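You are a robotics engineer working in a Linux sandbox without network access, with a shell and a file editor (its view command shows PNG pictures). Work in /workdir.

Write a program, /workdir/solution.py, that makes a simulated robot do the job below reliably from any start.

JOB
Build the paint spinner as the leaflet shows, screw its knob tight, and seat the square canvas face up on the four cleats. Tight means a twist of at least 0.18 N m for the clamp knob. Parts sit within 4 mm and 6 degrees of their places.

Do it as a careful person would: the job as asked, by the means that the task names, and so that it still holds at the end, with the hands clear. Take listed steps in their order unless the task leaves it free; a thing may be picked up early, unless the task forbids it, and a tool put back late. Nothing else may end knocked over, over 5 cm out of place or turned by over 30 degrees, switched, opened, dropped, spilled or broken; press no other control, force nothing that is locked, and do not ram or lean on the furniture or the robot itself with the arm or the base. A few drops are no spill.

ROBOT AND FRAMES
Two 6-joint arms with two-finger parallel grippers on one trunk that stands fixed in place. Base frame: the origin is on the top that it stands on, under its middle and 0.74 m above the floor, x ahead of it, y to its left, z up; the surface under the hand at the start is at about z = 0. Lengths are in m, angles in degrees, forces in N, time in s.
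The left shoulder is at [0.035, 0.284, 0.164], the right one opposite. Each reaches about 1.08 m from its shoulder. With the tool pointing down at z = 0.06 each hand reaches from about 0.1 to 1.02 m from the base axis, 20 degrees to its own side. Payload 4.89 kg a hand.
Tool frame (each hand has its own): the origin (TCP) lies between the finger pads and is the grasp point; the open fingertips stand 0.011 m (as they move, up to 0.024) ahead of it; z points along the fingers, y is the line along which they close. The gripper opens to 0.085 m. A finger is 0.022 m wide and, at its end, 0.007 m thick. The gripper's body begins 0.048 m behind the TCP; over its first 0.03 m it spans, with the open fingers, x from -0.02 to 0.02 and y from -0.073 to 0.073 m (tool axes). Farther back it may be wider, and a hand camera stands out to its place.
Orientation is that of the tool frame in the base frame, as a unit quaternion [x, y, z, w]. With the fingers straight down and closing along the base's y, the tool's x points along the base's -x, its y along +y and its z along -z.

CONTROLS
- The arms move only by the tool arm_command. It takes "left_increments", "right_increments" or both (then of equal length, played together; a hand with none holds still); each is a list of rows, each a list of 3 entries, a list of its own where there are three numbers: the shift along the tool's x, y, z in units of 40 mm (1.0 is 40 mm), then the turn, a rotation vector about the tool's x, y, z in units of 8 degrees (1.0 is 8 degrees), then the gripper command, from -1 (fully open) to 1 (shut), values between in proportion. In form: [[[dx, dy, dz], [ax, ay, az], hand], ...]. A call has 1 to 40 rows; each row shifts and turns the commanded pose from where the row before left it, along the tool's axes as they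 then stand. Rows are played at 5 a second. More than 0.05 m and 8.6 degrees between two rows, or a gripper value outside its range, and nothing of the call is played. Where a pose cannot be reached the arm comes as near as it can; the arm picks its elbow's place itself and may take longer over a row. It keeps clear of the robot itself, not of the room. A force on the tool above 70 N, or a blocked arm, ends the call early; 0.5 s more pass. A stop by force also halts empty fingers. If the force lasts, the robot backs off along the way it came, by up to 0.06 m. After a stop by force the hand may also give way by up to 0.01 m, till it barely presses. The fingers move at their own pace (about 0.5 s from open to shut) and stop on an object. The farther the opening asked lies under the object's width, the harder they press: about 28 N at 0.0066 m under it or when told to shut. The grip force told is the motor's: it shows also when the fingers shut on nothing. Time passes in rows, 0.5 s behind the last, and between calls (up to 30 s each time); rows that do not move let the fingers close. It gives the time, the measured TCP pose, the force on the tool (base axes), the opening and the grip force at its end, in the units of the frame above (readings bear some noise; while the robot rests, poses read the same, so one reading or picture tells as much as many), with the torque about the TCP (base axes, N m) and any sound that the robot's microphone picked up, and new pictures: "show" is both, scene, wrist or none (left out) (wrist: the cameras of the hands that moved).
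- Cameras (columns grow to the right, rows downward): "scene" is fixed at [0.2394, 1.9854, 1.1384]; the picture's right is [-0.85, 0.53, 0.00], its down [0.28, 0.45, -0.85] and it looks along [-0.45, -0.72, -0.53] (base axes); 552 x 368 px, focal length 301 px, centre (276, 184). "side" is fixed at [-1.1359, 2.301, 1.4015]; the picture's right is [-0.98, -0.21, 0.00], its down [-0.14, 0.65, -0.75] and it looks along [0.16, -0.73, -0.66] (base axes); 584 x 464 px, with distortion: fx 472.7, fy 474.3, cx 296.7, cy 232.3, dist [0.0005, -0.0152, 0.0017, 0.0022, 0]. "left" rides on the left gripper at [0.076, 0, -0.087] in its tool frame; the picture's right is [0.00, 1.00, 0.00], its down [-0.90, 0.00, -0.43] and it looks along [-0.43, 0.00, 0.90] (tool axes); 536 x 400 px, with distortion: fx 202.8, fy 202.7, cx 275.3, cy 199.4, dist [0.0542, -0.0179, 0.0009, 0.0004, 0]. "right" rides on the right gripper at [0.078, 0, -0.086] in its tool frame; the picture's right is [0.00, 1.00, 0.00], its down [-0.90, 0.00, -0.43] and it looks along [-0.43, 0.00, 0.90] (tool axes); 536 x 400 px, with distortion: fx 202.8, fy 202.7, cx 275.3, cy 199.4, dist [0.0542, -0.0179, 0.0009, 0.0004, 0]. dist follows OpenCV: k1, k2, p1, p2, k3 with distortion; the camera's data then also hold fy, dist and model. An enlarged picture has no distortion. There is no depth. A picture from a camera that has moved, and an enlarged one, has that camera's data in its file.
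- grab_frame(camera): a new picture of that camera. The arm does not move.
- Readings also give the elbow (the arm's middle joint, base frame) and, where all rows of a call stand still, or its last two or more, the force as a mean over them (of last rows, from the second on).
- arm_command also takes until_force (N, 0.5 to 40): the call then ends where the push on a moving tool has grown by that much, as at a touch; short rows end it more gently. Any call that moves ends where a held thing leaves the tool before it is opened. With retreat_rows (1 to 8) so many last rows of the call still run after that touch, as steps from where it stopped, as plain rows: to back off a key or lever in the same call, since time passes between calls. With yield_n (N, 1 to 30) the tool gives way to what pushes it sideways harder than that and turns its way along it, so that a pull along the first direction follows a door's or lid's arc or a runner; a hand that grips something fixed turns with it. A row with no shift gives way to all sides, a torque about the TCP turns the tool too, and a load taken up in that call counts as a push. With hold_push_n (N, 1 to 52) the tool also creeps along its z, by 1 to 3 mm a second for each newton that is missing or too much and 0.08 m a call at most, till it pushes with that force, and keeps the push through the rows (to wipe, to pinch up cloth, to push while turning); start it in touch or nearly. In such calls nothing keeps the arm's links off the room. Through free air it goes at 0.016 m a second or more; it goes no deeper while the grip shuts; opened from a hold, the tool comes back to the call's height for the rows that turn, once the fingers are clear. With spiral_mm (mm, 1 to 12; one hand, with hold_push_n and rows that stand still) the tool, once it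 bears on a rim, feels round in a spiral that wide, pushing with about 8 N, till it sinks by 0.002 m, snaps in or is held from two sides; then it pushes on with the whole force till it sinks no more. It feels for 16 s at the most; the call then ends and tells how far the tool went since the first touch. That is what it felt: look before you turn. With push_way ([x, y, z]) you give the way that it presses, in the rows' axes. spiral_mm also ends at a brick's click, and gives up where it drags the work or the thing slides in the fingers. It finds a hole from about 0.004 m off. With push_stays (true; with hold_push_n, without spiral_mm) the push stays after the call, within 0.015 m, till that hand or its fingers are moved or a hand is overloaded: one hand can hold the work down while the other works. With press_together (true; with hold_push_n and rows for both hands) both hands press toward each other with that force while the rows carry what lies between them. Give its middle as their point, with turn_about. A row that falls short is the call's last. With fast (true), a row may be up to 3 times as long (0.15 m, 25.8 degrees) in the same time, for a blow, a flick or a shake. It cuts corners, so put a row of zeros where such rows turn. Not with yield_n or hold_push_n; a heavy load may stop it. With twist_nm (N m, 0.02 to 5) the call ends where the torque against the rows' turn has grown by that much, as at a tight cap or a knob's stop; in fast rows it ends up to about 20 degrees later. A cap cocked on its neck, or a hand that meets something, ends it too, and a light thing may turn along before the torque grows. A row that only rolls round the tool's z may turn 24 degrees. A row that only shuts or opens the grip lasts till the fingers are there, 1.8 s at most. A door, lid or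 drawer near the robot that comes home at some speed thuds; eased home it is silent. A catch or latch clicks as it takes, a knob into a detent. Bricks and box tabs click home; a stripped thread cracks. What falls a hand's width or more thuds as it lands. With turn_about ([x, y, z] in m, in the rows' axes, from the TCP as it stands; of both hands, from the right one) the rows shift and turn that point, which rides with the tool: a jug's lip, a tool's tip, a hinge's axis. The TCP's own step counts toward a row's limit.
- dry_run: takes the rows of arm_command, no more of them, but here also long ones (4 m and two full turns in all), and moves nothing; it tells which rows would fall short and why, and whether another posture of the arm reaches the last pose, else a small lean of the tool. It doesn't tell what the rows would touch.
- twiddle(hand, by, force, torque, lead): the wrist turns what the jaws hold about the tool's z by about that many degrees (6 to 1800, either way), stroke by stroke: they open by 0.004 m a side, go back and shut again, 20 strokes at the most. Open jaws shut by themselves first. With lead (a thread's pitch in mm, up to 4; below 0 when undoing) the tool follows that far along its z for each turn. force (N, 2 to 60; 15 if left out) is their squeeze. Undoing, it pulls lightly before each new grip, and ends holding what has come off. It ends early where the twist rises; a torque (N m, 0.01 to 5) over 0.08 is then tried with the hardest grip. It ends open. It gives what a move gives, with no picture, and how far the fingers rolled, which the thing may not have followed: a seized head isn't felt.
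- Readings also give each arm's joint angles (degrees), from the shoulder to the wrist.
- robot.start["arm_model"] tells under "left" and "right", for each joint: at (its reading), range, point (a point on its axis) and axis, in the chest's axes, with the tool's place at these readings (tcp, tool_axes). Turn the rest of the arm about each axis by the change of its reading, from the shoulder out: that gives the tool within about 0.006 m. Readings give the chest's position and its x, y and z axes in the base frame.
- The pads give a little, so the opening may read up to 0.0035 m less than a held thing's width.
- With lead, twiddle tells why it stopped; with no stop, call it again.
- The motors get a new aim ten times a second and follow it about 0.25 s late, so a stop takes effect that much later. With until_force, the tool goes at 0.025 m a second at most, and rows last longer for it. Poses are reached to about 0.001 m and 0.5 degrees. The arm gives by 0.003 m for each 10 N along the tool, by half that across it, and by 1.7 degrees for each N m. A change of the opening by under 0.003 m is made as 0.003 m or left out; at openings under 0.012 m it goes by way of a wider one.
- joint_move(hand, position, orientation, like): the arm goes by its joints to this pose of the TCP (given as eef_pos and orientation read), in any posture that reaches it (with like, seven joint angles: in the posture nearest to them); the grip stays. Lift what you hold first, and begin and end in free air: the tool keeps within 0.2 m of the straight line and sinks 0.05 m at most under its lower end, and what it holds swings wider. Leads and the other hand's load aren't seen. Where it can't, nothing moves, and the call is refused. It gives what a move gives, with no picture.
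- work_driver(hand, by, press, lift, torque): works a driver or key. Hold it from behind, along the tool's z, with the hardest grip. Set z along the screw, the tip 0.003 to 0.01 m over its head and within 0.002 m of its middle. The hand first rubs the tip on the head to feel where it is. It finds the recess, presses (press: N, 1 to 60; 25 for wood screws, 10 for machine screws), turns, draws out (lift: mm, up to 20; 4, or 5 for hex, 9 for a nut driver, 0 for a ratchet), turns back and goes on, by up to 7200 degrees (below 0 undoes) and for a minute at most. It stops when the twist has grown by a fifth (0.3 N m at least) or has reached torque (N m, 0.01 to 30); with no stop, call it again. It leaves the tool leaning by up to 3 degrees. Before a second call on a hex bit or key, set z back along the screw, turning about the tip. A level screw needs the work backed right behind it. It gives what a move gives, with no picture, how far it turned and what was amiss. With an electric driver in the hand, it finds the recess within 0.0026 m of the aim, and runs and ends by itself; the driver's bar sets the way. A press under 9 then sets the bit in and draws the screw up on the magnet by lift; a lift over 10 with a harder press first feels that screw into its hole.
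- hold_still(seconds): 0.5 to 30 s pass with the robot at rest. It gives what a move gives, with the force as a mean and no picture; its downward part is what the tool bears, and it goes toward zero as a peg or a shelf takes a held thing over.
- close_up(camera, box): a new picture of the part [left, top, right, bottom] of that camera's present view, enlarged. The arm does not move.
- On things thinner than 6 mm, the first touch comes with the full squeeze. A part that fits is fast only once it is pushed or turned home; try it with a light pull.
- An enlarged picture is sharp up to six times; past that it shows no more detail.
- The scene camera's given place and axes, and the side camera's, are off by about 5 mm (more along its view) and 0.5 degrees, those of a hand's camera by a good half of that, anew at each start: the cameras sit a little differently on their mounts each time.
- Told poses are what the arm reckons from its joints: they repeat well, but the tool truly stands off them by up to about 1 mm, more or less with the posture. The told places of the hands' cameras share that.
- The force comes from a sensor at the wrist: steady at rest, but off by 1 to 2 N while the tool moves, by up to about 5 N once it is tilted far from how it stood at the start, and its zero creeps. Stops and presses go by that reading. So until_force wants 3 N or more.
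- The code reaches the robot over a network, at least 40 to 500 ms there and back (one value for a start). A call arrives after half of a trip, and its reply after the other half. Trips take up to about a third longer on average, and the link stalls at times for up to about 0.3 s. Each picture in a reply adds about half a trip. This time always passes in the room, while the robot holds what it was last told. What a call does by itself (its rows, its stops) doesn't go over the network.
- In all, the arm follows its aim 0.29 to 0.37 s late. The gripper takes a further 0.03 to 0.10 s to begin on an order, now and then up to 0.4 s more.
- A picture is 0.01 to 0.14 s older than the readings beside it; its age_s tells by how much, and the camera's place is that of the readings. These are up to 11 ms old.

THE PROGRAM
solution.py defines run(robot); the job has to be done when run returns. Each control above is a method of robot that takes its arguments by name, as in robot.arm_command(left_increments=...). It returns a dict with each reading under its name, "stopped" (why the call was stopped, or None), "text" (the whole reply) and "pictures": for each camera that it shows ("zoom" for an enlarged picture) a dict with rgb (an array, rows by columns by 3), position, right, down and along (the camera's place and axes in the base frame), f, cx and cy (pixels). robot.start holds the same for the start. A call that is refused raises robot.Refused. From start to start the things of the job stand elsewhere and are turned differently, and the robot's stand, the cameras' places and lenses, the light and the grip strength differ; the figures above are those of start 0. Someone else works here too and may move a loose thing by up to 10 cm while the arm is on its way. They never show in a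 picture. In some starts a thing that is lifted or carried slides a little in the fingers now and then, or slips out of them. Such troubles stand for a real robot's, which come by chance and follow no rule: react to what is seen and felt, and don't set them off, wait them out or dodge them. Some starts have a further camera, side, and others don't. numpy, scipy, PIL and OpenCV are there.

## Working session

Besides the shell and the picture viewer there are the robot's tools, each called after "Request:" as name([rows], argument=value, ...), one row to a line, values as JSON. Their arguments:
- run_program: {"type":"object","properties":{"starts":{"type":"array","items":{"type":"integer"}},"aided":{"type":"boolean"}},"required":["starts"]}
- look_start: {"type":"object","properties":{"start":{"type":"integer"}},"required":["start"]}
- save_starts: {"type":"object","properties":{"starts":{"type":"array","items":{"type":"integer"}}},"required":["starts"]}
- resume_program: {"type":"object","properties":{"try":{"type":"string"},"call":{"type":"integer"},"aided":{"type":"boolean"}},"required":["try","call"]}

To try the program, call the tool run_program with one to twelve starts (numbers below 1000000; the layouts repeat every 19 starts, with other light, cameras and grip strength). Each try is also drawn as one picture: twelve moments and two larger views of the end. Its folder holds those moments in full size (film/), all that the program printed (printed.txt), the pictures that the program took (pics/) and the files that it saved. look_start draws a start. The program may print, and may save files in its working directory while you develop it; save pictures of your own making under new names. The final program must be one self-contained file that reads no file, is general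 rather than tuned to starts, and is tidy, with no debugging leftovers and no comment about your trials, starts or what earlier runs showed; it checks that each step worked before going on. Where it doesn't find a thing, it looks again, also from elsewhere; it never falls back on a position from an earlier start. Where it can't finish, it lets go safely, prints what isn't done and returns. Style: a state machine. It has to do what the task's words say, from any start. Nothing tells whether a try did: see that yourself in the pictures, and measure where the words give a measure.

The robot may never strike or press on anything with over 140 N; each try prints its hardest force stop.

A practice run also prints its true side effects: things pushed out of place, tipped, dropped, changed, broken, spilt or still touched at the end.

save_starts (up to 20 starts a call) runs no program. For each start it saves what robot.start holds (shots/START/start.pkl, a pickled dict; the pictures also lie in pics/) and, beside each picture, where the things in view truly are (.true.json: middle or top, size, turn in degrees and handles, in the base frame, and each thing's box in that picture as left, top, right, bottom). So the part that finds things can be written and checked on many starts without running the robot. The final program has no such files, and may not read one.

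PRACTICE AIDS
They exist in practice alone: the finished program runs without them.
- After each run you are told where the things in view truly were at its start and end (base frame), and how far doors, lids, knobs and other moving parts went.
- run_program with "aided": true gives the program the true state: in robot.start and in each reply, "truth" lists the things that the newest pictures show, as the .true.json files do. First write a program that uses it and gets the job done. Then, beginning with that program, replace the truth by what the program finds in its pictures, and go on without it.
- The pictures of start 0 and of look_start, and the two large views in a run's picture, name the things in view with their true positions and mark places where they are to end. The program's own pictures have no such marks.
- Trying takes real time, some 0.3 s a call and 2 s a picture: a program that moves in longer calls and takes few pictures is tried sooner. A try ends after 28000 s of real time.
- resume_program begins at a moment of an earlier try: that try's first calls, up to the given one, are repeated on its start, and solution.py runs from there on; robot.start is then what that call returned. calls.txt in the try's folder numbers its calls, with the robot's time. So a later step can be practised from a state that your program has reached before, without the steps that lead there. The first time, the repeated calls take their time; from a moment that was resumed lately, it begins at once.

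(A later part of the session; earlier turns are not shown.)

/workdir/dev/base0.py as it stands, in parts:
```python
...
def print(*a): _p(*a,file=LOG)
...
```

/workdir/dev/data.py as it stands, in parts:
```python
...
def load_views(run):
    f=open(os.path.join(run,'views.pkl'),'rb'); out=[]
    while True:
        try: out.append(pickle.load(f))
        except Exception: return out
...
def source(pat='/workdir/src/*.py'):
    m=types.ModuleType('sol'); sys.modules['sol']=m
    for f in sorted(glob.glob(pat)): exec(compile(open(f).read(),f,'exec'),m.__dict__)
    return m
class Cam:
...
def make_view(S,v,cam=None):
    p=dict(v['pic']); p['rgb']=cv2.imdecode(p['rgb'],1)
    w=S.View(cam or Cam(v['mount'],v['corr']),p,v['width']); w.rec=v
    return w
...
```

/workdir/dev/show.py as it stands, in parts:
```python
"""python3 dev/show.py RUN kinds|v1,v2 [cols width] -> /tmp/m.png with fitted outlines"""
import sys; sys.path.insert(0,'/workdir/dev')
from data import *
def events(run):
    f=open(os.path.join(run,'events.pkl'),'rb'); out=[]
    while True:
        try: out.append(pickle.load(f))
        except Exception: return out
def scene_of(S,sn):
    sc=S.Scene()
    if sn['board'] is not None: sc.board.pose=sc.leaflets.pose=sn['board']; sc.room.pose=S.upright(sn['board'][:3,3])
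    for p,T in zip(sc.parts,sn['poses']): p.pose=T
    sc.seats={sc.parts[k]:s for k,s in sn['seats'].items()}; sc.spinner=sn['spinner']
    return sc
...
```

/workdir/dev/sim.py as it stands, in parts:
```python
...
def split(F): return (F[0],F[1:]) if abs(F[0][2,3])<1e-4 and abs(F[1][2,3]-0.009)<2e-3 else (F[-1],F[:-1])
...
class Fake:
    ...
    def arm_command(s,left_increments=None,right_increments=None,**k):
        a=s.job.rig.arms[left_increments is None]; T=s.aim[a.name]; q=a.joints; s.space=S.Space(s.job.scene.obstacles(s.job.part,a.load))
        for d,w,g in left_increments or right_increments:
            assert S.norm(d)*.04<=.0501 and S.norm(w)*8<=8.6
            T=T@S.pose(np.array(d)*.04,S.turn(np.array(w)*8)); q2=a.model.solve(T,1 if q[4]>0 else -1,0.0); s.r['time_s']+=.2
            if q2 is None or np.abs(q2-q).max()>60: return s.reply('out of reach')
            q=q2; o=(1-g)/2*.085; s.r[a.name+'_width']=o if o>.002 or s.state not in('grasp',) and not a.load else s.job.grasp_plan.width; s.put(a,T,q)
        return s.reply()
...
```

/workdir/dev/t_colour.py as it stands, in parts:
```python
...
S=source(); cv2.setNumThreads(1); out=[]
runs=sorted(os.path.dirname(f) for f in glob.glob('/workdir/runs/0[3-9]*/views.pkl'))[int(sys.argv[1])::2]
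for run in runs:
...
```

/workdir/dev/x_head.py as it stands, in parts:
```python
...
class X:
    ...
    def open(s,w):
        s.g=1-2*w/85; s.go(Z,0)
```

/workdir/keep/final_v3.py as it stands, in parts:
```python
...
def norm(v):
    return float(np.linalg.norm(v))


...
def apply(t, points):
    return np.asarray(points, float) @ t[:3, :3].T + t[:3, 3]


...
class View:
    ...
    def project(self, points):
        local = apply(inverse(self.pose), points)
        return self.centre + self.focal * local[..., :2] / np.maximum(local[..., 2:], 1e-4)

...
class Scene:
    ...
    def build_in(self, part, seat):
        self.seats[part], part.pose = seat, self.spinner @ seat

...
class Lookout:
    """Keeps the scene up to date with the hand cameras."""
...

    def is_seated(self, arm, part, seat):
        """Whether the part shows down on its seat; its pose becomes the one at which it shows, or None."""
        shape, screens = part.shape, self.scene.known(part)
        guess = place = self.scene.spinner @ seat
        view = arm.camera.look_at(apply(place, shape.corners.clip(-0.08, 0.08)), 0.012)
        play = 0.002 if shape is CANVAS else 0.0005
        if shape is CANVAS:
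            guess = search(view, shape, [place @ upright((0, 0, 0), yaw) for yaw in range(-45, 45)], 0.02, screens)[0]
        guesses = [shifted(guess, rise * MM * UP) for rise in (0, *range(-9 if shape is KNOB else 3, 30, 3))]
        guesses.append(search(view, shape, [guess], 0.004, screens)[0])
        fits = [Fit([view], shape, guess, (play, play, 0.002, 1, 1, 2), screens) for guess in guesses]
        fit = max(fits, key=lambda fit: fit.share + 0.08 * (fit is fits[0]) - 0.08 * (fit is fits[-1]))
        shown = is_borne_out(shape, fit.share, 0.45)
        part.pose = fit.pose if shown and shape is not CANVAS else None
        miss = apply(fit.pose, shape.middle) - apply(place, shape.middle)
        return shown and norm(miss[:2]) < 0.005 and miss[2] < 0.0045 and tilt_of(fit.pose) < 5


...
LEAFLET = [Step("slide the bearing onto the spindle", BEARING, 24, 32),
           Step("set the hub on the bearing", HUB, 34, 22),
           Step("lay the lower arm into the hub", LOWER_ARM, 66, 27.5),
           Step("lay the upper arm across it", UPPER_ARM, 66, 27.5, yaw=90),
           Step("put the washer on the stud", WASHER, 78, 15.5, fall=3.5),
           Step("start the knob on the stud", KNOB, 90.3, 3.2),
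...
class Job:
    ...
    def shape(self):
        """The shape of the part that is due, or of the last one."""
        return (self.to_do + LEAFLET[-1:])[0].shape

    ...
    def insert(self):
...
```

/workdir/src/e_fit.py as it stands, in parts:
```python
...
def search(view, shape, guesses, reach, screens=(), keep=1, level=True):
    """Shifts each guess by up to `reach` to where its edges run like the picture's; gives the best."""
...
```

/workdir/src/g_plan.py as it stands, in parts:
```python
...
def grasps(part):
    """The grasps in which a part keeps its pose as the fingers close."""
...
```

```bash
cd /workdir && cat > solution.py <<'EOF'
def run(robot):
    s = robot.start
    print(s["text"][:900])
    r = robot.arm_command(left_increments=[[[0, 0, 0], [0, 0, 0], 1.0]], show="wrist")
    print(r["text"][:1200])
EOF
cat src/g_plan.py | sed -n 1,140p
```

```text
# ---------------------------------------------------------------------------------------- planning

FAR = 0.03                          # gaps wider than this need not be known
TRAVEL_FLOOR = 0.085                # the hands travel above every loose part
HAND_SPHERES = np.array([(0, side * y, z, r) for side in (-1, 1)
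                         for y, z, r in ((30, 0, 30), (38, -40, 38), (33, -80, 42))]
                        + [(82, 0, -98, 26), (50, 0, -118, 22), (-33, 0, -100, 36)]) * MM
PARKS = [np.array([swivel, lift, bend, lift + bend, 90.0, -15.0])
         for swivel in (-25, -50, -75, -105, 10, 45, 80) for lift, bend in ((-22, 80), (-36, 100), (-18, 50))]
SIDEWAYS_EXIT = 0.035               # how far the fingers draw back off the canvas before they rise
CLASPS = [pose(CANVAS.middle + (along, 0, 0), tool_down(0, pitch))       # of the pair of hands, in the canvas's frame
          for along, pitch in ((0, 0), (0.025, 0), (0, 25), (0.025, -25))]
CLASP_HOVER = pose(-0.12 * UP)              # from where the pair comes in
CLASP_HEIGHT = 0.165                        # at which it is carried, over the cleats
CLASP_OPEN, CLASP_SHUT = 0.17, 0.143       # the pair's spread; the arms give by what the canvas is wider
OVERLOOKS = ((0.22, 20), (0.28, 20), (0.28, 0), (0.3, 40))       # distance from the spinner, pitch
UNDERLOOKS = ((0.2, 52), (0.2, 64), (0.28, 52), (0.2, 42))       # from here the cleats show under the canvas


class Space:
    """A set of things to keep clear of."""

    def __init__(self, things):
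        solids = [(solid, thing.pose) for thing in things for solid in thing.shape.solids]
        self.planes = [solid.planes @ inverse(place) for solid, place in solids]
        corners = [apply(place, solid.corners) for solid, place in solids]
        self.low = np.reshape([points.min(0) for points in corners], (-1, 3))
        self.high = np.reshape([points.max(0) for points in corners], (-1, 3))

    def gap(self, points, radii=0.0):
        radii = np.broadcast_to(radii, len(points))
        gap, pad = FAR, FAR + radii.max()
        for k in np.flatnonzero(np.all((self.low < points.max(0) + pad) & (self.high > points.min(0) - pad), axis=1)):
            near = np.all((points > self.low[k] - pad) & (points < self.high[k] + pad), axis=1)
            if near.any():
                distances = (points[near] @ self.planes[k][:, :3].T + self.planes[k][:, 3]).max(1)
                gap = min(gap, (distances - radii[near]).min())
        return gap


def sphere_gap(a, b):
    return (cdist(a[:, :3], b[:, :3]) - a[:, 3:] - b[:, 3]).min()


def hand_points(tool, opening):
    return apply(tool, np.vstack([fingers_at(tool, opening).shape.skin, WRIST.skin]))


class Posture:
    """An arm at certain joint angles, as spheres."""

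    def __init__(self, arm, q):
        self.arm, self.q, self.tool = arm, q, arm.model.forward(q)
        self.branch = 1 if q[4] >= 0 else -1
        self.inner, self.outer = arm.model.spheres(q)
        self.hand = np.c_[apply(self.tool, HAND_SPHERES[:, :3]), HAND_SPHERES[:, 3]]
        self.spheres = np.vstack([self.inner, self.outer, self.hand])

    @staticmethod
    def at(arm, tool, branch=1):
        """The posture for a pose of the tool, or None if there is none that steers well."""
        q = arm.model.solve(tool, branch)
        return Posture(arm, q) if q is not None and 11 < abs(q[4]) < 165 else None

    @staticmethod
    def of(arm):
        return Posture.at(arm, arm.aim, arm.branch) or Posture(arm, arm.joints)

    def shifted(self, by):
        return Posture.at(self.arm, shifted(self.tool, by), self.branch)

    def room(self, space):
        """How far the links keep clear of the space, and the arm of itself."""
        links = np.vstack([self.inner[10:], self.outer])
        return min(sphere_gap(np.vstack([self.outer[9:], self.hand]), self.inner[:21]) - 0.018,
                   sphere_gap(np.vstack([self.outer[-4:], self.hand]), self.outer[:9]),
                   space.gap(links[:, :3], links[:, 3]))

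    @property
    def base_slack(self):
        """By how much the hand is farther from both arms' bases than the robot insists on."""
        return min(sphere_gap(self.hand, self.inner[:5] * (1, side, 1, 1)) for side in (1, -1)) - 0.035

    def lifted(self, height):
        """The tool's pose so much higher, and drawn away from an arm's base if it is too near one."""
        base = self.arm.model.base * (1, self.arm.model.side * np.sign(self.tool[1, 3]), 1)
        away = heading(azimuth_of(self.tool[:3, 3] - base))
        return shifted(self.tool, height * (UP + 1.5 * away * (self.base_slack < 0)))

    def is_clear(self, space):
        return self.room(space) > 0.012

    def meets(self, other, margin=0.024):
        return sphere_gap(self.spheres, other.spheres) < margin

    @property
    def eye(self):
        return apply(self.tool, self.arm.camera.mount[:3, 3])

    def sight(self, point, radius):
        """Spheres that fill the camera's view of so much around a point."""
        return np.c_[np.linspace(self.eye, point, 8), np.linspace(0, radius, 8)]

    def steps_to(self, other):
        return max(np.abs(other.q - self.q).max() / 6, norm(other.tool[:3, 3] - self.tool[:3, 3]) / 0.028)

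    @property
    def strain(self):
        """How awkward it is: near a joint's limit, folded up, stretched out, singular or across."""
        bend, wrist, roll = self.q[2], abs(self.q[4]), abs(self.q[5])
        return (max(bend - 143, 0) / 10 + max(55 - bend, 0) / 25 + max(30 - wrist, wrist - 150, 0) / 8
                + max(roll - 140, 0) / 20 + roll / 600 + 3 * max(-self.arm.model.side * self.tool[1, 3] - 0.1, 0))


class Router:
    """Finds the way of an arm, with what it holds, from one pose in free air to another."""

    chance = np.random.default_rng(0)

    def __init__(self, scene, arm):
        self.arm = arm
        self.balks = [balk for balk in scene.balks if balk[0].arm is arm]
        self.space = Space(scene.obstacles(arm.load))
        self.load = apply(arm.grip, arm.load.shape.skin) if arm.load else np.zeros((1, 3))

    def body(self, tool):
        return np.vstack([hand_points(tool, self.arm.width), apply(tool, self.load)])

    def load_spheres(self, posture):
        return np.insert(apply(posture.tool, self.load[::7]), 3, 0.02, axis=1)

    def steps_from_balks(self, posture, other):
        return min((max(posture.steps_to(own), other.steps_to(others)) for own, others in self.balks), default=np.inf)

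    def slacks(self, posture, other):
        """By how much each gap is wider than a travelling arm needs; the first two are to the robot."""
        yield sphere_gap(posture.spheres, other.spheres) - 0.021
        yield sphere_gap(self.load_spheres(posture), np.vstack([other.spheres, posture.inner, posture.outer[:16]]))
```

Request:
resume_program(try="091_start114", call=103)

```text
start 114: the program ran to its end; ended at 223 s after 1 calls; force stops 0; side effects: sp lower is still touched; picture: runs/098_start114/film.png
truly, at the start (base frame, m): spinner foot middle [0.404, -0.049, 0.037], turned 136.0 degrees; thrust bearing middle [0.301, 0.145, 0.014], turned 17.0 degrees; spinner hub middle [0.239, 0.3, 0.039], turned 38.0 degrees; lower arm middle [0.484, 0.207, 0.015], turned -96.0 degrees; upper arm middle [0.405, 0.23, 0.015], turned -90.0 degrees; canvas cleat middle [0.491, -0.198, 0.033], turned 113.0 degrees; canvas cleat middle [0.381, -0.429, 0.033], turned 124.0 degrees; canvas cleat middle [0.387, -0.306, 0.033], turned -112.0 degrees; square canvas middle [0.44, -0.285, 0.085], turned -90.0 degrees; spinner leaflet middle [0.63, -0.035, 0.133], turned -90.0 degrees; mailer leaflet middle [0.624, 0.485, 0.133], turned -90.0 degrees; spinner board middle [0.355, -0.035, 0.017], turned -90.0 degrees
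truly, at the end (base frame, m): spinner foot middle [0.404, -0.049, 0.037], turned 136.0 degrees; thrust bearing middle [0.404, -0.049, 0.038], turned 28.0 degrees; spinner hub middle [0.404, -0.049, 0.073], turned -25.0 degrees; lower arm middle [0.454, 0.261, 0.015], turned -96.0 degrees; upper arm middle [0.405, 0.23, 0.015], turned -90.0 degrees; brass washer middle [0.245, -0.215, 0.019], turned -90.0 degrees; canvas cleat middle [0.491, -0.198, 0.033], turned 113.0 degrees; canvas cleat middle [0.381, -0.429, 0.033], turned 124.0 degrees; canvas cleat middle [0.302, -0.416, 0.021], turned 157.0 degrees; canvas cleat middle [0.387, -0.306, 0.033], turned -112.0 degrees; square canvas middle [0.44, -0.285, 0.085], turned -90.0 degrees; mailer leaflet middle [0.624, 0.485, 0.133], turned -90.0 degrees; spinner board middle [0.355, -0.035, 0.017], turned -90.0 degrees; spinner leaflet middle [0.63, -0.035, 0.133], turned -90.0 degrees; split cup leaflet middle [0.44, 0.524, -0.237], turned 0.0 degrees; small blank canvas middle [0.35, 0.27, -0.34], turned 0.0 degrees
time_s: 221.9
left_eef_pos: [0.4586, 0.3038, 0.0341]
left_orientation: [0.744, 0.668, 0.001, -0.001]
left_contact_force: [0.8, -0.3, 0.2]
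left_ft_torque: [0.03, 0.1, 0.0]
left_width: 0.0396
left_grasp_force: 0.1
left_joint angles: [-2.5, 7.2, 0.0, 135.0, 142.3, 90.2, -98.7]
left_elbow: [0.1132, 0.415, 0.5859]
right_eef_pos: [0.3608, -0.4137, 0.5238]
right_orientation: [0.092, 0.996, 0.002, 0.002]
right_contact_force: [0.5, -0.2, -0.3]
right_ft_torque: [0.02, 0.08, 0.0]
right_width: 0.0684
right_grasp_force: 0.0
right_joint angles: [-25.5, -22.6, 0.0, 80.3, 57.8, 89.8, -15.0]
right_elbow: [-0.0842, -0.343, 0.5561]
left joints allow a turn about the tool's z of: [70.0, -270.0]
chest position: [0.0, 0.0, 0.1641]
chest axes: [[1.0, 0.0, 0.0], [0.0, 1.0, 0.0], [0.0, 0.0, 1.0]]
time_s: 223.2
left_eef_pos: [0.4585, 0.3038, 0.034]
left_orientation: [0.744, 0.668, 0.001, -0.001]
left_contact_force: [0.5, -0.3, 0.2]
left_mean force: [0.63, -0.22, 0.25]
left_ft_torque: [0.01, 0.11, 0.0]
left_width: 0.022
left_grasp_force: 36.5
left_joint angles: [-2.5, 7.2, 0.0, 135.0, 142.3, 90.2, -98.7]
left_elbow: [0.1132, 0.415, 0.5859]
right_eef_pos: [0.3608, -0.4137, 0.5238]
right_orientation: [0.092, 0.996, 0.002, 0.002]
right_contact_force: [0.6, 0.0, -0.3]
right_mean force: [0.43, -0.02, -0.39]
right_ft_torque: [0.0, 0.1, 0.0]
right_width: 0.0684
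right_grasp_force: 0.1
right_joint angles: [-25.5, -22.6, 0.0, 80.3, 57.8, 89.8, -15.0]
right_elbow: [-0.0842, -0.343, 0.5561]
left joints allow a turn about the tool's z of: [70.0, -270.0]
chest position: [0.0, 0.0, 0.1641]
chest axes: [[1.0, 0.0, 0.0], [0.0, 1.0, 0.0], [0.0, 0.0, 1.0]]
```

```bash
cd /workdir && cp keep/final_v3.py solution.py; sed -n '140,460p' src/g_plan.py
```

```text
        yield sphere_gap(self.load_spheres(posture), np.vstack([other.spheres, posture.inner, posture.outer[:16]]))
        yield posture.base_slack
        yield 0.03 * min(self.steps_from_balks(posture, other) - 4, 1)
        yield posture.room(self.space) - 0.01
        body = self.body(posture.tool)
        yield body[:, 2].min() - TRAVEL_FLOOR
        yield self.space.gap(body) - 0.018

    def has_room(self, posture, other):
        slack = min(itertools.islice(self.slacks(posture, other), 2))
        return slack > 0.002 and self.steps_from_balks(posture, other) > 1

    def viewpoint(self, tool):
        """The posture for a place to look from, if there is room for it."""
        posture = Posture.at(self.arm, tool)
        return posture if posture and posture.is_clear(self.space) and self.space.gap(self.body(tool)) > 0.015 else None

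    def stops(self, start, goal):
        """Postures by way of which the arm might go: over both ends, and scattered between them."""
        for end, height in itertools.product((start, goal), (0.03, 0.06, 0.1, 0.15, 0.22)):
            yield end.shifted(height * UP)
            yield end.shifted(0.5 * height * UP + self.chance.normal(0, 0.05, 3))
            yield end.shifted(0.2 * height * UP + self.chance.normal(0, 0.03, 3))
        for spread in np.linspace(5, 40, 60):
            q = self.chance.normal(start.q + (goal.q - start.q) * self.chance.uniform(0, 1, 6), spread)
            q[3] = q[1] + q[2] + self.chance.normal(0, spread)
            yield Posture.at(self.arm, shifted(self.arm.model.forward(q), 0.06 * UP), np.sign(q[4]))

    def route(self, start, goal, other):
        """Postures that lead from start to goal past the other arm's posture, or None."""
        ends = [(end, np.fromiter(self.slacks(end, other), float) - MM) for end in (start, goal)]

        def allows(posture):
            """Close to an end the gaps may be as narrow as they are there."""
            least = np.min([slacks + 0.5 * max(np.abs(posture.hand - end.hand)[:, :2].max() - 0.015, 0)
                            for end, slacks in ends], axis=0).clip(max=0)
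            return (self.arm.model.solve(posture.tool, posture.branch) is not None
                    and all(slack > bound for slack, bound in zip(self.slacks(posture, other), least)))

        def leg(a, b):
            angles = np.linspace(a.q, b.q, int(a.steps_to(b)) + 2)
            coarse_to_fine = sorted(range(1, len(angles) - 1), key=lambda k: k % 3)
            if all(allows(Posture(self.arm, angles[k])) for k in coarse_to_fine):
                return [Posture(self.arm, q) for q in angles]
            return None

        direct = leg(start, goal)
        if direct:
            return direct
        ahead = [goal] + [stop for stop in self.stops(start, goal) if stop and allows(stop)]
        ways, way, length = [], [start], 0.0
        while goal in ahead:
            ways += [(length + way[-1].steps_to(stop) + 2, stop, way) for stop in ahead]
            ways.sort(key=lambda option: -option[0] - option[1].steps_to(goal))
            onward = None
            while not onward:
                if not ways:
                    return None
                length, stop, way = ways.pop()
                onward = stop in ahead and leg(way[-1], stop)
            way = way + onward
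            ahead.remove(stop)
        return way


class Hold(NamedTuple):
    """A way to hold a part, in millimetres in its frame."""
    width: float
    height: float                   # of the point between the pads
    lowest: float                   # how low the fingertips may go
    pitches: tuple                  # how far the hand may lean from the part's axis
    cost: float = 0.0
    along: float = 0.0              # where along an arm
    depth: float = 10.0             # how far the fingertips go past the point at most


SHALLOW, STEEP = (0, 10, 20, 30, 40, 50), (0, 10, 20, 30, 40, 50, 60, 75, 90, 105, 120)
ARM_HOLDS = [Hold(22, 6, 1.8, SHALLOW[:3], cost, side * x)
             for side in (-1, 1) for x, cost in ((43, 0), (58, 1), (79, 3))]
HOLDS = {BEARING: [Hold(31, 5, 1.8, SHALLOW + (60,))],
         KNOB: [Hold(35, 10, 2.5, SHALLOW), Hold(35, 10, -6, (40, 50, 60, 75), 2, depth=5)],
         WASHER: [Hold(31, 2, -2, SHALLOW), Hold(31, 3, 1.2, SHALLOW, 2)],
         HUB: [Hold(58, 29, 17, STEEP), Hold(8, 53, 44, STEEP, 1.5)], LOWER_ARM: ARM_HOLDS, UPPER_ARM: ARM_HOLDS,
         CLEAT: [Hold(27, 36.3, 23, STEEP), Hold(27, 36.3, 23, STEEP, 0.8, depth=5), Hold(10, 43, 39.3, SHALLOW, 2.5),
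                 Hold(19, 22, 0, STEEP[-2:], 3, depth=4)]}


class Grasp(NamedTuple):
    tool: np.ndarray                # in the part's frame
    width: float
    cost: float
    leeway: float = 0.003           # by how much the fingers may close otherwise than to the width


def grasp_at(point, closing, fingers, depth, width, cost, aside=0.0):
    """The grasp that has this point between the pads, `depth` behind the fingertips."""
    axes = np.column_stack([np.cross(closing, fingers), closing, fingers])
    return Grasp(pose(point - axes @ (aside, 0, fingertip_reach(width) - depth), axes), width, cost)


def corner_offset(pitch):
    """Leaning fingers hold a low thing so far off their middle, toward their lowest corner."""
    return -np.sign(pitch) * np.interp(abs(pitch), (0, 20, 30, 40), (0, 5, 5.5, 8.5))


def grasps(part):
    """The grasps in which a part keeps its pose as the fingers close."""
    if part.shape is CANVAS and is_face_down(part.pose):
        return [grasp_at(0.065 * bar + 0.005 * UP, side * bar, turn(pitch * bar) @ UP, 0, 0.02, 0)
                for bar in map(heading, range(0, 360, 90)) for side in (-1, 1) for pitch in (-45, -30, 30, 45)]
    if part.shape is CANVAS:
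        top = max((heading(a) for a in range(0, 360, 90)), key=lambda way: part.pose[2, :3] @ way)
        return [grasp_at(CANVAS.middle + 0.065 * top + along * np.cross(UP, top), side * UP,
                         turn((0, 0, lean)) @ -top, 0.009, 0.017, abs(lean) / 40 + 30 * abs(along))
                for lean in range(-45, 46, 15) for side in (-1, 1) for along in (0, -0.015, 0.015)]
    if part.shape is KNOB and is_face_down(part.pose):
        return [grasp_at(0.011 * UP, across, turn(pitch * across) @ UP, 0.002, 0.035, 0, corner_offset(pitch) * MM)
                for across in map(heading, range(0, 360, 15)) for pitch in (-45, 45)]
    level = azimuth_of(np.cross(part.pose[2, :3], UP))
    azimuths = (-90, 90) if part.shape in ARMS else level + np.arange(0, 360, 15)
    found = []
    for hold, azimuth in itertools.product(HOLDS[part.shape], azimuths):
        for pitch in sorted({side * pitch for pitch in hold.pitches for side in (-1, 1)}):
            room, lean = hold.height - hold.lowest, np.radians(abs(pitch))
            aside = corner_offset(pitch) * (room < 10)
            depth = min((room - (11 - abs(aside)) * np.sin(lean)) / max(np.cos(lean), 0.01), hold.depth)
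            if depth > 0:
                found.append(grasp_at(np.array([hold.along, 0, hold.height]) * MM, heading(azimuth),
                                      turn(pitch * heading(azimuth)) @ -UP, depth * MM, hold.width * MM,
                                      hold.cost + abs(pitch) / (15 if room < 10 else 60), aside * MM))
    return found


def pinches(part):
    """Rough grasps from any side, close to the ground, good for moving a part out of a tight spot."""
    azimuths = yaw_of(part.pose) + np.arange(0, 360, 180 if part.shape in ARMS else 20)
    found = []
    for azimuth, pitch, roll in itertools.product(azimuths, range(-45, 46, 15), (0, -12, 12)):
        axes = turn(roll * heading(azimuth)) @ tool_down(azimuth, pitch)
        across = (part.corners - part.middle) @ axes[:, 1]
        grasp = grasp_at(part.middle + axes[:, 1] * (across.max() + across.min()) / 2, axes[:, 1], axes[:, 2], 0,
                         np.ptp(across), abs(roll) / 6 + 50 * np.ptp(across), corner_offset(pitch) * MM)
        lowest = min(fingers_at(grasp.tool, grasp.width + spare).corners[:, 2].min() for spare in (-0.015, 0.009))
        tool = shifted(grasp.tool, UP * (part.corners[:, 2].min() + 0.002 - lowest))
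        found.append(grasp._replace(tool=inverse(part.pose) @ tool, leeway=grasp.width - 0.007))
    return [grasp for grasp in found if grasp.width < 0.075]


def lean_of(tool):
    return angle_between(tool[:3, 2], -UP)


def lean_cost(tool):
    lean = lean_of(tool)
    return lean / 25 + (lean / 45) ** 2


def handiest(goals, tool):
    """Those goals of a part at which the hand, standing so in the part's frame, leans least."""
    steepness = -np.array(goals)[:, 2, :3] @ tool[:3, 2]
    return list(itertools.compress(goals, steepness > steepness.max() - 0.01))


class Reach(NamedTuple):
    """How a hand comes in to a pose: from `hover` straight to `there`, with its fingers so far apart."""
    cost: float
    there: Posture
    hover: Posture
    opening: float


class Planner:
    """Chooses the arm, the grasp and the postures with which to take a part to one of some goals."""

    def __init__(self, scene, part, shunned=()):
        self.scene, self.part, self.shunned = scene, part, shunned
        self.everything = Space(scene.obstacles(part))
        self.fixed = Space([scene.room, scene.board] + [thing for thing in scene.seats if thing is not part])
        self.loose = Space([scene.mast, scene.leaflets] + scene.known(part, *scene.seats))
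        self.screens = [scene.mast, scene.leaflets] + scene.known(part, *scene.seats)

    def reach(self, arm, tool, back, openings, branch=1):
        postures = [Posture.at(arm, shifted(tool, k * back), branch) for k in (0, 1)]
        if not all(posture and posture.is_clear(self.everything) for posture in postures) or postures[1].base_slack < 0:
            return None
        cost = max(p.strain for p in postures) + lean_cost(tool)
        cost += sum(3 for hand, old in self.shunned if hand is arm and is_near(old, tool, 0.04, 25))
        options = []
        for rank, opening in enumerate(openings):
            points = hand_points(tool, opening)
            gap = min(self.loose.gap(points + k * back) for k in (0, 0.3, 0.65, 1))
            if gap > 0.003 and min(self.fixed.gap(points + k * back) for k in (0, 0.5, 1)) > 0.001:
                options.append(Reach(cost + 0.7 * rank + 4 * max(1 - gap / 0.014, 0) ** 2, *postures, opening))
                if gap > 0.009:
                    break
        if not options:
            return None
        above = postures[1].shifted(0.07 * UP) or postures[1]
        for rank, park in enumerate(self.scene.parks[arm.other]):
            gap = min(sphere_gap(posture.spheres, park.spheres) for posture in (above, *postures))
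            if gap > 0.024:
                best = min(options, key=lambda option: option.cost)
                return best._replace(cost=best.cost + 0.5 * (rank > 0) + (gap < 0.034))
        return None

    def sees(self, reach, point):
        return not any(screen.hides([point], reach.hover.eye, 0.008)
                       for screen in self.screens if screen.distance([point])[0] > 0.009)

    def pick(self, arm, grasp):
        tool = self.part.pose @ grasp.tool
        if lean_of(tool) > 62 or not Posture.at(arm, tool) or self.fixed.gap(hand_points(tool, grasp.width)) < 0.3 * MM:
            return None
        tip = apply(tool, (0, 0, fingertip_reach(grasp.width)))
        rise = self.part.corners[:, 2].max() - tip[2] + 0.03
        openings = [min(grasp.width + spare, FULL_OPENING) for spare in (0.018, 0.009)]
        for way in [UP] + [-tool[:3, 2]] * (lean_of(tool) > 5):
            reach = self.reach(arm, tool, way * rise / max(way[2], 0.7), openings)
            if reach and abs(way @ tool[:3, 1]) < 0.12:
                return reach._replace(cost=reach.cost + grasp.cost + 5 * (not self.sees(reach, self.part.middle)))
        return None

    def put(self, arm, grip, width, goals, rise, budget=np.inf):
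        """The best way to bring the part, held at `grip`, down onto one of the goals."""
        goals = handiest(goals, inverse(grip))
        tools = [goal @ inverse(grip) for goal in goals]
        level_canvas = self.part.shape is CANVAS and is_face_up(goals[0])
        branches = (1, -1) if level_canvas else (1,)
        options = [(self.skew_cost(goal, tool), Posture.at(arm, tool, branch))
                   for goal, tool in zip(goals, tools) for branch in branches if self.skew_cost(goal, tool) < budget]
        best = None
        for skew, posture in sorted((o for o in options if o[1]), key=lambda o: round(o[0] + o[1].strain, 1)):
            if skew + posture.strain + lean_cost(posture.tool) + 0.1 > budget:
                break
            reach = self.reach(arm, posture.tool, rise * UP, [width + 0.01], posture.branch)
            if reach and skew + reach.cost < budget and (not level_canvas or self.watch_posts(reach)):
                budget = skew + reach.cost
                best = reach._replace(cost=budget)
        return best

    def viewpoints(self, point, stances):
        """Postures in which a hand's camera faces the point from these distances and pitches, the best first."""
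        found = []
        for arm in self.scene.parks:
            router = Router(self.scene, arm)
            for (rank, (distance, pitch)), yaw in itertools.product(enumerate(stances), range(0, 360, 20)):
                posture = router.viewpoint(pose(point, tool_down(yaw, pitch)) @ pose((-0.042, 0, -distance)))
                if posture:
                    found.append((0.5 * rank + posture.strain, posture))
        return [posture for _, posture in sorted(found, key=lambda option: option[0])]

    def overlooks(self):
        return self.viewpoints(self.scene.top, OVERLOOKS)

    def beside(self, put):
        """Where the hand that has put the canvas down draws back to, before it rises."""
        tool = put.there.tool @ pose(-SIDEWAYS_EXIT * UP)
        return self.reach(put.there.arm, tool, 0.04 * UP, [put.opening], put.there.branch)

    def watch_posts(self, put):
        """Where the other hand can watch while this one puts the canvas down."""
        away = self.beside(put)
        busy = away and np.vstack([posture.spheres for posture in (put.there, put.hover, away.there, away.hover)])
        return [post for post in self.overlooks if away and post.arm is not put.there.arm
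                and sphere_gap(post.sight(self.scene.top, 0.07)[:-2], busy) > 0
                and sphere_gap(post.spheres, busy) > 0.03]

    def skew_cost(self, goal, tool):
        """A cleat is aimed best with the fingers closing along the cross's arm, which swings aside but cannot slide."""
        askew = abs(wrap(azimuth_of(goal[:3, 3] - self.scene.spinner[:3, 3]) - azimuth_of(tool[:3, 1]), 180))
        return max(askew - 8, 0) / 15 if self.part.shape is CLEAT else 0.0

    def transfer(self, choice, goals, rise, budget):
        """The grasp of this choice and the two reaches that cost least, or None."""
        ends = [(grasp, handiest(goals, grasp.tool)[0] @ grasp.tool) for grasp in choice if goals]
        options = [(grasp.cost + lean_cost(self.part.pose @ grasp.tool) + lean_cost(end), grasp)
                   for grasp, end in ends if lean_of(end) < 92]
        best = None
        for least, grasp in sorted(options, key=lambda option: option[0]):
            if least + 0.4 > budget:
                break
            for arm in self.scene.parks:
                pick = self.pick(arm, grasp)
                put = pick and self.put(arm, inverse(grasp.tool), grasp.width, goals, rise, budget - pick.cost)
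                if put:
                    best, budget = (grasp, pick, put), pick.cost + put.cost
        return best

    def stations(self):
        """Ways for one hand to come over the knob while the other straddles an end of the cross, the best first."""
        spinner, options = self.scene.spinner, []
        over_knob = apply(spinner, (0, 0, 0.092 + fingertip_reach(0.035)))
        for arm in self.scene.parks:
            rolls = [pose(over_knob, tool_down(yaw)) for yaw in range(0, 360, 20)]
            workers = list(filter(None, (self.reach(arm, tool, 0.07 * UP, [0.05]) for tool in rolls)))
            swept = [worker.there.shifted(z * UP) for worker in workers for z in (-0.008, 0.03, 0.07)]
            for azimuth, pitch, lean in itertools.product(range(0, 360, 90), (35, 45, 60), range(-30, 31, 15)):
                end = spinner @ pose(0.107 * heading(azimuth) + 0.072 * UP, turn(azimuth * UP) @ turn((lean, 0, 0)))
                tool = end @ pose(-0.005 * UP, tool_down(180, pitch)) @ pose(-0.023 * UP)
                helper = workers and self.reach(arm.other, tool, -0.05 * tool[:3, 2], [0.045])
                if not helper:
                    continue
                gap = min(sphere_gap(helper.there.spheres, posture.spheres) for posture in swept if posture)
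                free = [worker for worker in workers if not helper.hover.meets(worker.hover)]
                if gap > 0.005 and free:
                    worker = min(free, key=lambda worker: worker.cost)
                    options.append((worker.cost + helper.cost + abs(lean) / 15 + 2 * (gap < 0.02), worker, helper))
        return [option[1:] for option in sorted(options, key=lambda option: option[0])]

    def pair_postures(self, pair, tool, spread):
        """The postures of both arms for this pose of the pair, if there is room for them."""
        postures = [Posture.at(arm, hand) for arm, hand in pair.hands(tool, spread).items()]
        fit = all(posture and posture.is_clear(self.everything)
                  and self.everything.gap(hand_points(posture.tool, 0)) > 0.002 for posture in postures)
        return postures if fit and not postures[0].meets(postures[1]) else None

    def hoists(self, goals):
        """Ways for both hands to carry the canvas face up to one of the goals: the pair, and its waypoints."""
        def has_access(tool):
            way_out = divide([tool, tool, tool @ CLASP_HOVER], 0.04)
```

```bash
cd /workdir && python3 - <<'EOF'
import glob,re,collections,numpy as np
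D=collections.defaultdict(list)
for f in sorted(glob.glob('runs/0[5-9]*/log.txt')):
    L=open(f).read().split('\n'); cur=None; lean=None; tilt=None
    for l in L:
        if l.startswith('GRASP'): cur=l.split(' #')[0][6:]
        m=re.search(r'lean (\d+)/',l)
        if m: lean=int(m[1])
        m=re.search(r'inspect v.* \[ *([-\d.]+) +([-\d.]+) +([-\d.]+) *\] t(\d+)',l)
        if m: tilt=int(m[4]); z=float(m[3])
        m=re.search(r"until_force': 5\} \[[-\d.]+, [-\d.]+, ([-\d.]+)\]",l)
        if m and cur: 
            if tilt<5: D[cur,lean].append((float(m[1])*1e3-z))
            cur=None
for k in sorted(D): print(k,len(D[k]),np.percentile(D[k],[0,10,50,90,100]).round(1))
EOF
grep -h "force" runs/0[5-9]*/log.txt | grep -v until_force | cut -c1-250 | head -20; grep -h "force on\| N " runs/0[5-9]*/log.txt | cut -c1-260 | head
```

```text
Traceback (most recent call last):
  File "<stdin>", line 15, in <module>
TypeError: '<' not supported between instances of 'NoneType' and 'int'
```

```bash
cd /workdir && python3 - <<'EOF'
import glob,re,collections,numpy as np
D=collections.defaultdict(list); slips=collections.Counter(); grasps=collections.Counter()
for f in sorted(glob.glob('runs/0[5-9]*/log.txt')):
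    L=open(f).read().split('\n'); cur=None; lean=None; tilt=None
    for l in L:
        if l.startswith('GRASP'): cur=l.split(' #')[0][6:]; grasps[cur]+=1; last=cur
        m=re.search(r'lean (\d+)/',l)
        if m: lean=int(m[1])
        m=re.search(r'inspect v.* \[ *([-\d.]+) +([-\d.]+) +([-\d.]+) *\] t(\d+)',l)
        if m: tilt=int(m[4]); z=float(m[3])
        m=re.search(r"until_force': 5\} \[[-\d.]+, [-\d.]+, ([-\d.]+)\]",l)
        if m and cur: 
            if tilt is not None and tilt<5: D[cur,lean].append((float(m[1])*1e3-z))
            cur=None
        if l.startswith('TROUBLE') and 'slipped' in l: slips[l.split(' the ',1)[1].split(' slipped')[0]]+=1
for k in sorted(D,key=str):
    if len(D[k])>5: print(k,len(D[k]),np.percentile(D[k],[0,10,50,90,100]).round(1))
print(grasps); print(slips)
EOF
grep -H "stopped in\|force" runs/0[5-9]*/log.txt | grep -v "held thing left\|TOUCH" | grep "stopped in" | cut -c1-330 | head -20
```

```text
('bearing', 0) 46 [19.9 20.4 21.  35.  35.6]
('bearing', 10) 10 [21.  21.4 24.  35.2 35.7]
('cleat', 0) 105 [25.  25.6 26.3 59.2 60.2]
('cleat', 10) 13 [25.  25.6 26.  58.9 59.2]
('cleat', 19) 13 [24.7 24.9 25.9 58.4 59.1]
('cleat', 20) 25 [24.6 25.  26.  58.7 59.2]
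('cleat', 29) 12 [24.7 25.  57.5 57.9 58. ]
('cleat', 30) 6 [24.8 25.  41.6 58.2 58.6]
('cleat', 9) 44 [25.1 25.5 26.5 59.1 59.8]
('hub', 0) 34 [ 8.4  8.9  9.7 48.4 49. ]
('hub', 20) 10 [ 8.5  9.  10.  48.6 49.1]
('knob', 0) 29 [16.4 16.8 17.8 34.3 37.4]
('knob', 9) 16 [19.  19.3 20.  36.6 37. ]
('lower arm', 0) 68 [18.8 19.2 20.3 35.  35.4]
('upper arm', 0) 70 [18.2 19.  19.8 34.5 35.3]
('washer', 0) 69 [18.8 19.4 20.6 38.8 39.2]
Counter({'cleat': 278, 'bearing': 76, 'washer': 71, 'upper arm': 70, 'lower arm': 68, 'knob': 68, 'hub': 64, 'canvas': 63})
Counter({'cleat': 8, 'upper arm': 7, 'lower arm': 4, 'canvas': 3, 'bearing': 3, 'washer': 2})
```

```bash
cd /workdir && cat > solution.py <<'EOF'
def run(robot):
    def go(dz, g, dy=0):
        r = robot.arm_command(left_increments=[[[0, dy / 40, dz / 40], [0, 0, 0], g]])
        return r
    for k, dz in enumerate((0, 0, 0, 0.7, 0, 0, 0.7, 0, 0, 0.7, 0, 0, 0.7, 0, 0)):
        a = go(dz, 0.06)
        r = go(0, 1.0)
        print(k, a["left_eef_pos"], a["left_contact_force"], "->", r["left_eef_pos"], r["left_contact_force"], r["left_width"], r["stopped"])
        r = go(0, 0.06)
        if r["stopped"]:
            print("  opening:", r["stopped"])
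EOF
```

```text
(no output)
```

Request:
resume_program(try="091_start114", call=103)

```text
start 114: the program ran to its end; ended at 280 s after 45 calls; force stops 0; side effects: none; picture: runs/099_start114/film.png
truly, at the start (base frame, m): spinner foot middle [0.404, -0.049, 0.037], turned 136.0 degrees; thrust bearing middle [0.301, 0.145, 0.014], turned 17.0 degrees; spinner hub middle [0.239, 0.3, 0.039], turned 38.0 degrees; lower arm middle [0.484, 0.207, 0.015], turned -96.0 degrees; upper arm middle [0.405, 0.23, 0.015], turned -90.0 degrees; canvas cleat middle [0.491, -0.198, 0.033], turned 113.0 degrees; canvas cleat middle [0.381, -0.429, 0.033], turned 124.0 degrees; canvas cleat middle [0.387, -0.306, 0.033], turned -112.0 degrees; square canvas middle [0.44, -0.285, 0.085], turned -90.0 degrees; spinner leaflet middle [0.63, -0.035, 0.133], turned -90.0 degrees; mailer leaflet middle [0.624, 0.485, 0.133], turned -90.0 degrees; spinner board middle [0.355, -0.035, 0.017], turned -90.0 degrees
truly, at the end (base frame, m): spinner foot middle [0.404, -0.049, 0.037], turned 136.0 degrees; thrust bearing middle [0.404, -0.049, 0.038], turned 28.0 degrees; spinner hub middle [0.404, -0.049, 0.073], turned -25.0 degrees; lower arm middle [0.453, 0.261, 0.015], turned -96.0 degrees; upper arm middle [0.405, 0.23, 0.015], turned -90.0 degrees; brass washer middle [0.245, -0.215, 0.019], turned -90.0 degrees; canvas cleat middle [0.491, -0.198, 0.033], turned 113.0 degrees; canvas cleat middle [0.381, -0.429, 0.033], turned 124.0 degrees; canvas cleat middle [0.302, -0.416, 0.021], turned 157.0 degrees; canvas cleat middle [0.387, -0.306, 0.033], turned -112.0 degrees; square canvas middle [0.44, -0.285, 0.085], turned -90.0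 degrees; mailer leaflet middle [0.624, 0.485, 0.133], turned -90.0 degrees; spinner board middle [0.355, -0.035, 0.017], turned -90.0 degrees; spinner leaflet middle [0.63, -0.035, 0.133], turned -90.0 degrees; split cup leaflet middle [0.44, 0.524, -0.237], turned 0.0 degrees; small blank canvas middle [0.35, 0.27, -0.34], turned 0.0 degrees
0 [0.4586, 0.3037, 0.0341] [0.5, -0.4, 0.2] -> [0.4586, 0.3038, 0.0341] [0.7, -0.3, 0.5] 0.022 None
1 [0.4586, 0.3038, 0.0341] [0.8, -0.1, 0.6] -> [0.4585, 0.3038, 0.0341] [0.1, 0.0, 1.0] 0.022 None
2 [0.4585, 0.3038, 0.0341] [0.5, -0.3, 0.2] -> [0.4585, 0.3038, 0.0341] [0.7, -0.1, 0.0] 0.022 None
3 [0.4588, 0.3039, 0.0329] [0.7, -0.1, 0.0] -> [0.4588, 0.3039, 0.0332] [0.5, 0.1, 1.5] 0.022 None
4 [0.4588, 0.3039, 0.0332] [0.5, 0.0, 0.1] -> [0.4587, 0.304, 0.0332] [1.2, -0.1, 0.2] 0.022 None
5 [0.4587, 0.304, 0.0332] [1.0, -0.2, 0.2] -> [0.4587, 0.304, 0.0332] [1.2, 0.1, 0.4] 0.022 None
6 [0.4586, 0.3043, 0.0323] [0.9, -0.1, 0.1] -> [0.4592, 0.304, 0.033] [2.7, 0.1, 3.6] 0.022 None
7 [0.4591, 0.3039, 0.033] [1.0, 0.6, 0.5] -> [0.4591, 0.3039, 0.0331] [1.2, -0.1, 0.8] 0.022 None
8 [0.4591, 0.3039, 0.033] [1.2, 0.2, 0.5] -> [0.459, 0.3039, 0.0331] [1.1, 0.2, -0.2] 0.022 None
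9 [0.4591, 0.3042, 0.032] [1.1, 0.3, 0.0] -> [0.4596, 0.304, 0.033] [1.3, -0.1, 3.7] 0.022 None
10 [0.458, 0.3039, 0.032] [0.3, 0.4, -0.1] -> [0.4581, 0.3037, 0.033] [-0.6, 0.6, 3.2] 0.022 None
11 [0.4581, 0.3037, 0.033] [0.2, 0.6, -0.1] -> [0.458, 0.3037, 0.033] [0.6, 0.6, 0.2] 0.022 None
12 [0.4581, 0.3039, 0.0313] [0.8, 0.1, 1.4] -> [0.4584, 0.3036, 0.0331] [-1.6, 0.7, 6.8] 0.022 None
13 [0.4584, 0.3036, 0.0331] [0.8, 0.5, -0.1] -> [0.4584, 0.3036, 0.0331] [0.8, 0.0, 0.7] 0.022 None
14 [0.4584, 0.3036, 0.0331] [0.8, 0.1, 0.2] -> [0.4584, 0.3036, 0.0332] [1.1, 0.1, 0.6] 0.022 None
```

```bash
cd /workdir && cp keep/final_v3.py solution.py && export OMP_NUM_THREADS=1 OPENBLAS_NUM_THREADS=1 && cat > dev/t_absent.py <<'EOF'
"""python3 dev/t_absent.py 0|1: seat checks for the NEXT part on the recorded views of the part before, and the true ones"""
import sys,types,collections; sys.path.insert(0,'/workdir/dev')
from show import *
S=source(); cv2.setNumThreads(1); out=[]
runs=sorted(os.path.dirname(f) for f in glob.glob('/workdir/runs/0[3-9]*/views.pkl')+glob.glob('/workdir/runs/1*/views.pkl'))[int(sys.argv[1])::2]
VAL=[]; _b=S.is_borne_out
def b(shape,value,least): VAL.append(value); return _b(shape,value,least)
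S.is_borne_out=b
def check(v,sc,part,st):
    arm=types.SimpleNamespace(camera=types.SimpleNamespace(look_at=lambda *a:v))
    r=S.Lookout.is_seated(types.SimpleNamespace(scene=sc),arm,part,st.seat); return bool(r),VAL[-1]
for run in runs:
    try: R=load_views(run); E=events(run)
    except Exception: continue
    if not R or not E: continue
    def view(e,i):
        rec=R[i]; cam=Cam(rec['mount'],rec['corr']); cam.gains=e['before']['arms'][rec['hand']]['gains']; return make_view(S,rec,cam)
    for e in [e for e in E if e['kind'] in('is_seated','locate')][:60]:
        try: v=view(e,e['v1']-1); sc=scene_of(S,e['after'] if e['kind']=='locate' else e['before'])
        except Exception: continue
        if any(a['load'] for a in e['before']['arms'].values()) and e['kind']=='locate':
            if len(sc.seats)==1: out.append((run[-11:],e['v0'],'bearing','absent',*check(v,sc,sc.bearing,S.LEAFLET[0])))
            continue
        if e['kind']!='is_seated': continue
        part=sc.parts[e['part']]; mid=np.array(v.rgb.shape[1::-1])/2
        steps=[s for s in S.LEAFLET if s.shape is part.shape and (part is not sc.knob or (s is S.TIGHTENING)==(part in sc.seats))]
        st=min(steps,key=lambda s:S.norm(v.project(S.apply(sc.spinner@s.seat,part.shape.middle))-mid))
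        out.append((run[-11:],e['v0'],part.name,'was %s'%bool(e['result']),*check(v,sc,part,st)))
        k=S.LEAFLET.index(st)
        if e['result'] and k<5:
            sc.build_in(part,st.seat); nxt=sc.parts[k+2]
            out.append((run[-11:],e['v0'],nxt.name,'absent',*check(v,sc,nxt,S.LEAFLET[k+1])))
pickle.dump(out,open('/tmp/abs%s.pkl'%sys.argv[1],'wb'))
EOF
cat > /tmp/rep.py <<'EOF'
import pickle,numpy as np,collections
o=pickle.load(open('/tmp/abs0.pkl','rb'))+pickle.load(open('/tmp/abs1.pkl','rb'))
D=collections.defaultdict(list)
for x in o: D[x[2],x[3]].append(x)
for k in sorted(D): print(k,len(D[k]),'seated',sum(x[4] for x in D[k]),np.percentile([x[5] for x in D[k]],[0,10,50,90,100]).round(2))
EOF
time (python3 dev/t_absent.py 0 & python3 dev/t_absent.py 1; wait); python3 /tmp/rep.py; ls -la runs/0{69,70,71}*/views.pkl | awk '{print $5}' | tr '\n' ' '; df -h /workdir | tail -1
```

```text
('bearing', 'absent') 14 seated 11 [0.33 0.34 0.56 0.59 0.6 ]
('bearing', 'was True') 15 seated 15 [0.46 0.82 0.87 0.93 0.93]
('canvas', 'was False') 1 seated 0 [0.1 0.1 0.1 0.1 0.1]
('canvas', 'was True') 21 seated 21 [0.78 0.85 0.89 0.95 0.96]
('cleat', 'was False') 33 seated 0 [0.02 0.03 0.07 0.15 0.17]
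('cleat', 'was True') 89 seated 89 [0.75 0.78 0.83 0.86 0.91]
('hub', 'absent') 15 seated 0 [0.03 0.04 0.07 0.12 0.15]
('hub', 'was True') 15 seated 15 [0.43 0.75 0.76 0.8  0.82]
('knob', 'absent') 14 seated 0 [0.13 0.13 0.17 0.24 0.26]
('knob', 'was True') 26 seated 26 [0.74 0.76 0.79 0.84 0.87]
('lower arm', 'absent') 15 seated 0 [0.07 0.08 0.18 0.27 0.3 ]
('lower arm', 'was False') 1 seated 0 [0.05 0.05 0.05 0.05 0.05]
('lower arm', 'was True') 15 seated 15 [0.71 0.74 0.78 0.83 0.85]
('upper arm', 'absent') 15 seated 0 [0.01 0.03 0.04 0.07 0.08]
('upper arm', 'was False') 5 seated 0 [0.03 0.04 0.06 0.12 0.15]
('upper arm', 'was True') 15 seated 15 [0.63 0.72 0.78 0.84 0.86]
('washer', 'absent') 15 seated 0 [0.05 0.06 0.08 0.11 0.26]
('washer', 'was False') 2 seated 0 [0.08 0.09 0.13 0.16 0.17]
('washer', 'was True') 14 seated 14 [0.78 0.78 0.82 0.86 0.88]
36695686 29572651 25261746 31026849 37159262 32533952 37535908 24641332 24487192 30322234 29636897 34014635 31597339 27951289 26118254 24814839 27634366 29275198 28985245 25813379 27843730 28628848 31914004 29252967 31833412 34198472 25610066 35009568 30116825 28667248 27033641 27507784 33732606 /dev/vda        252G  5.8G   76G   8% /
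real	0m37.322s
user	1m6.470s
sys	0m2.256s
```

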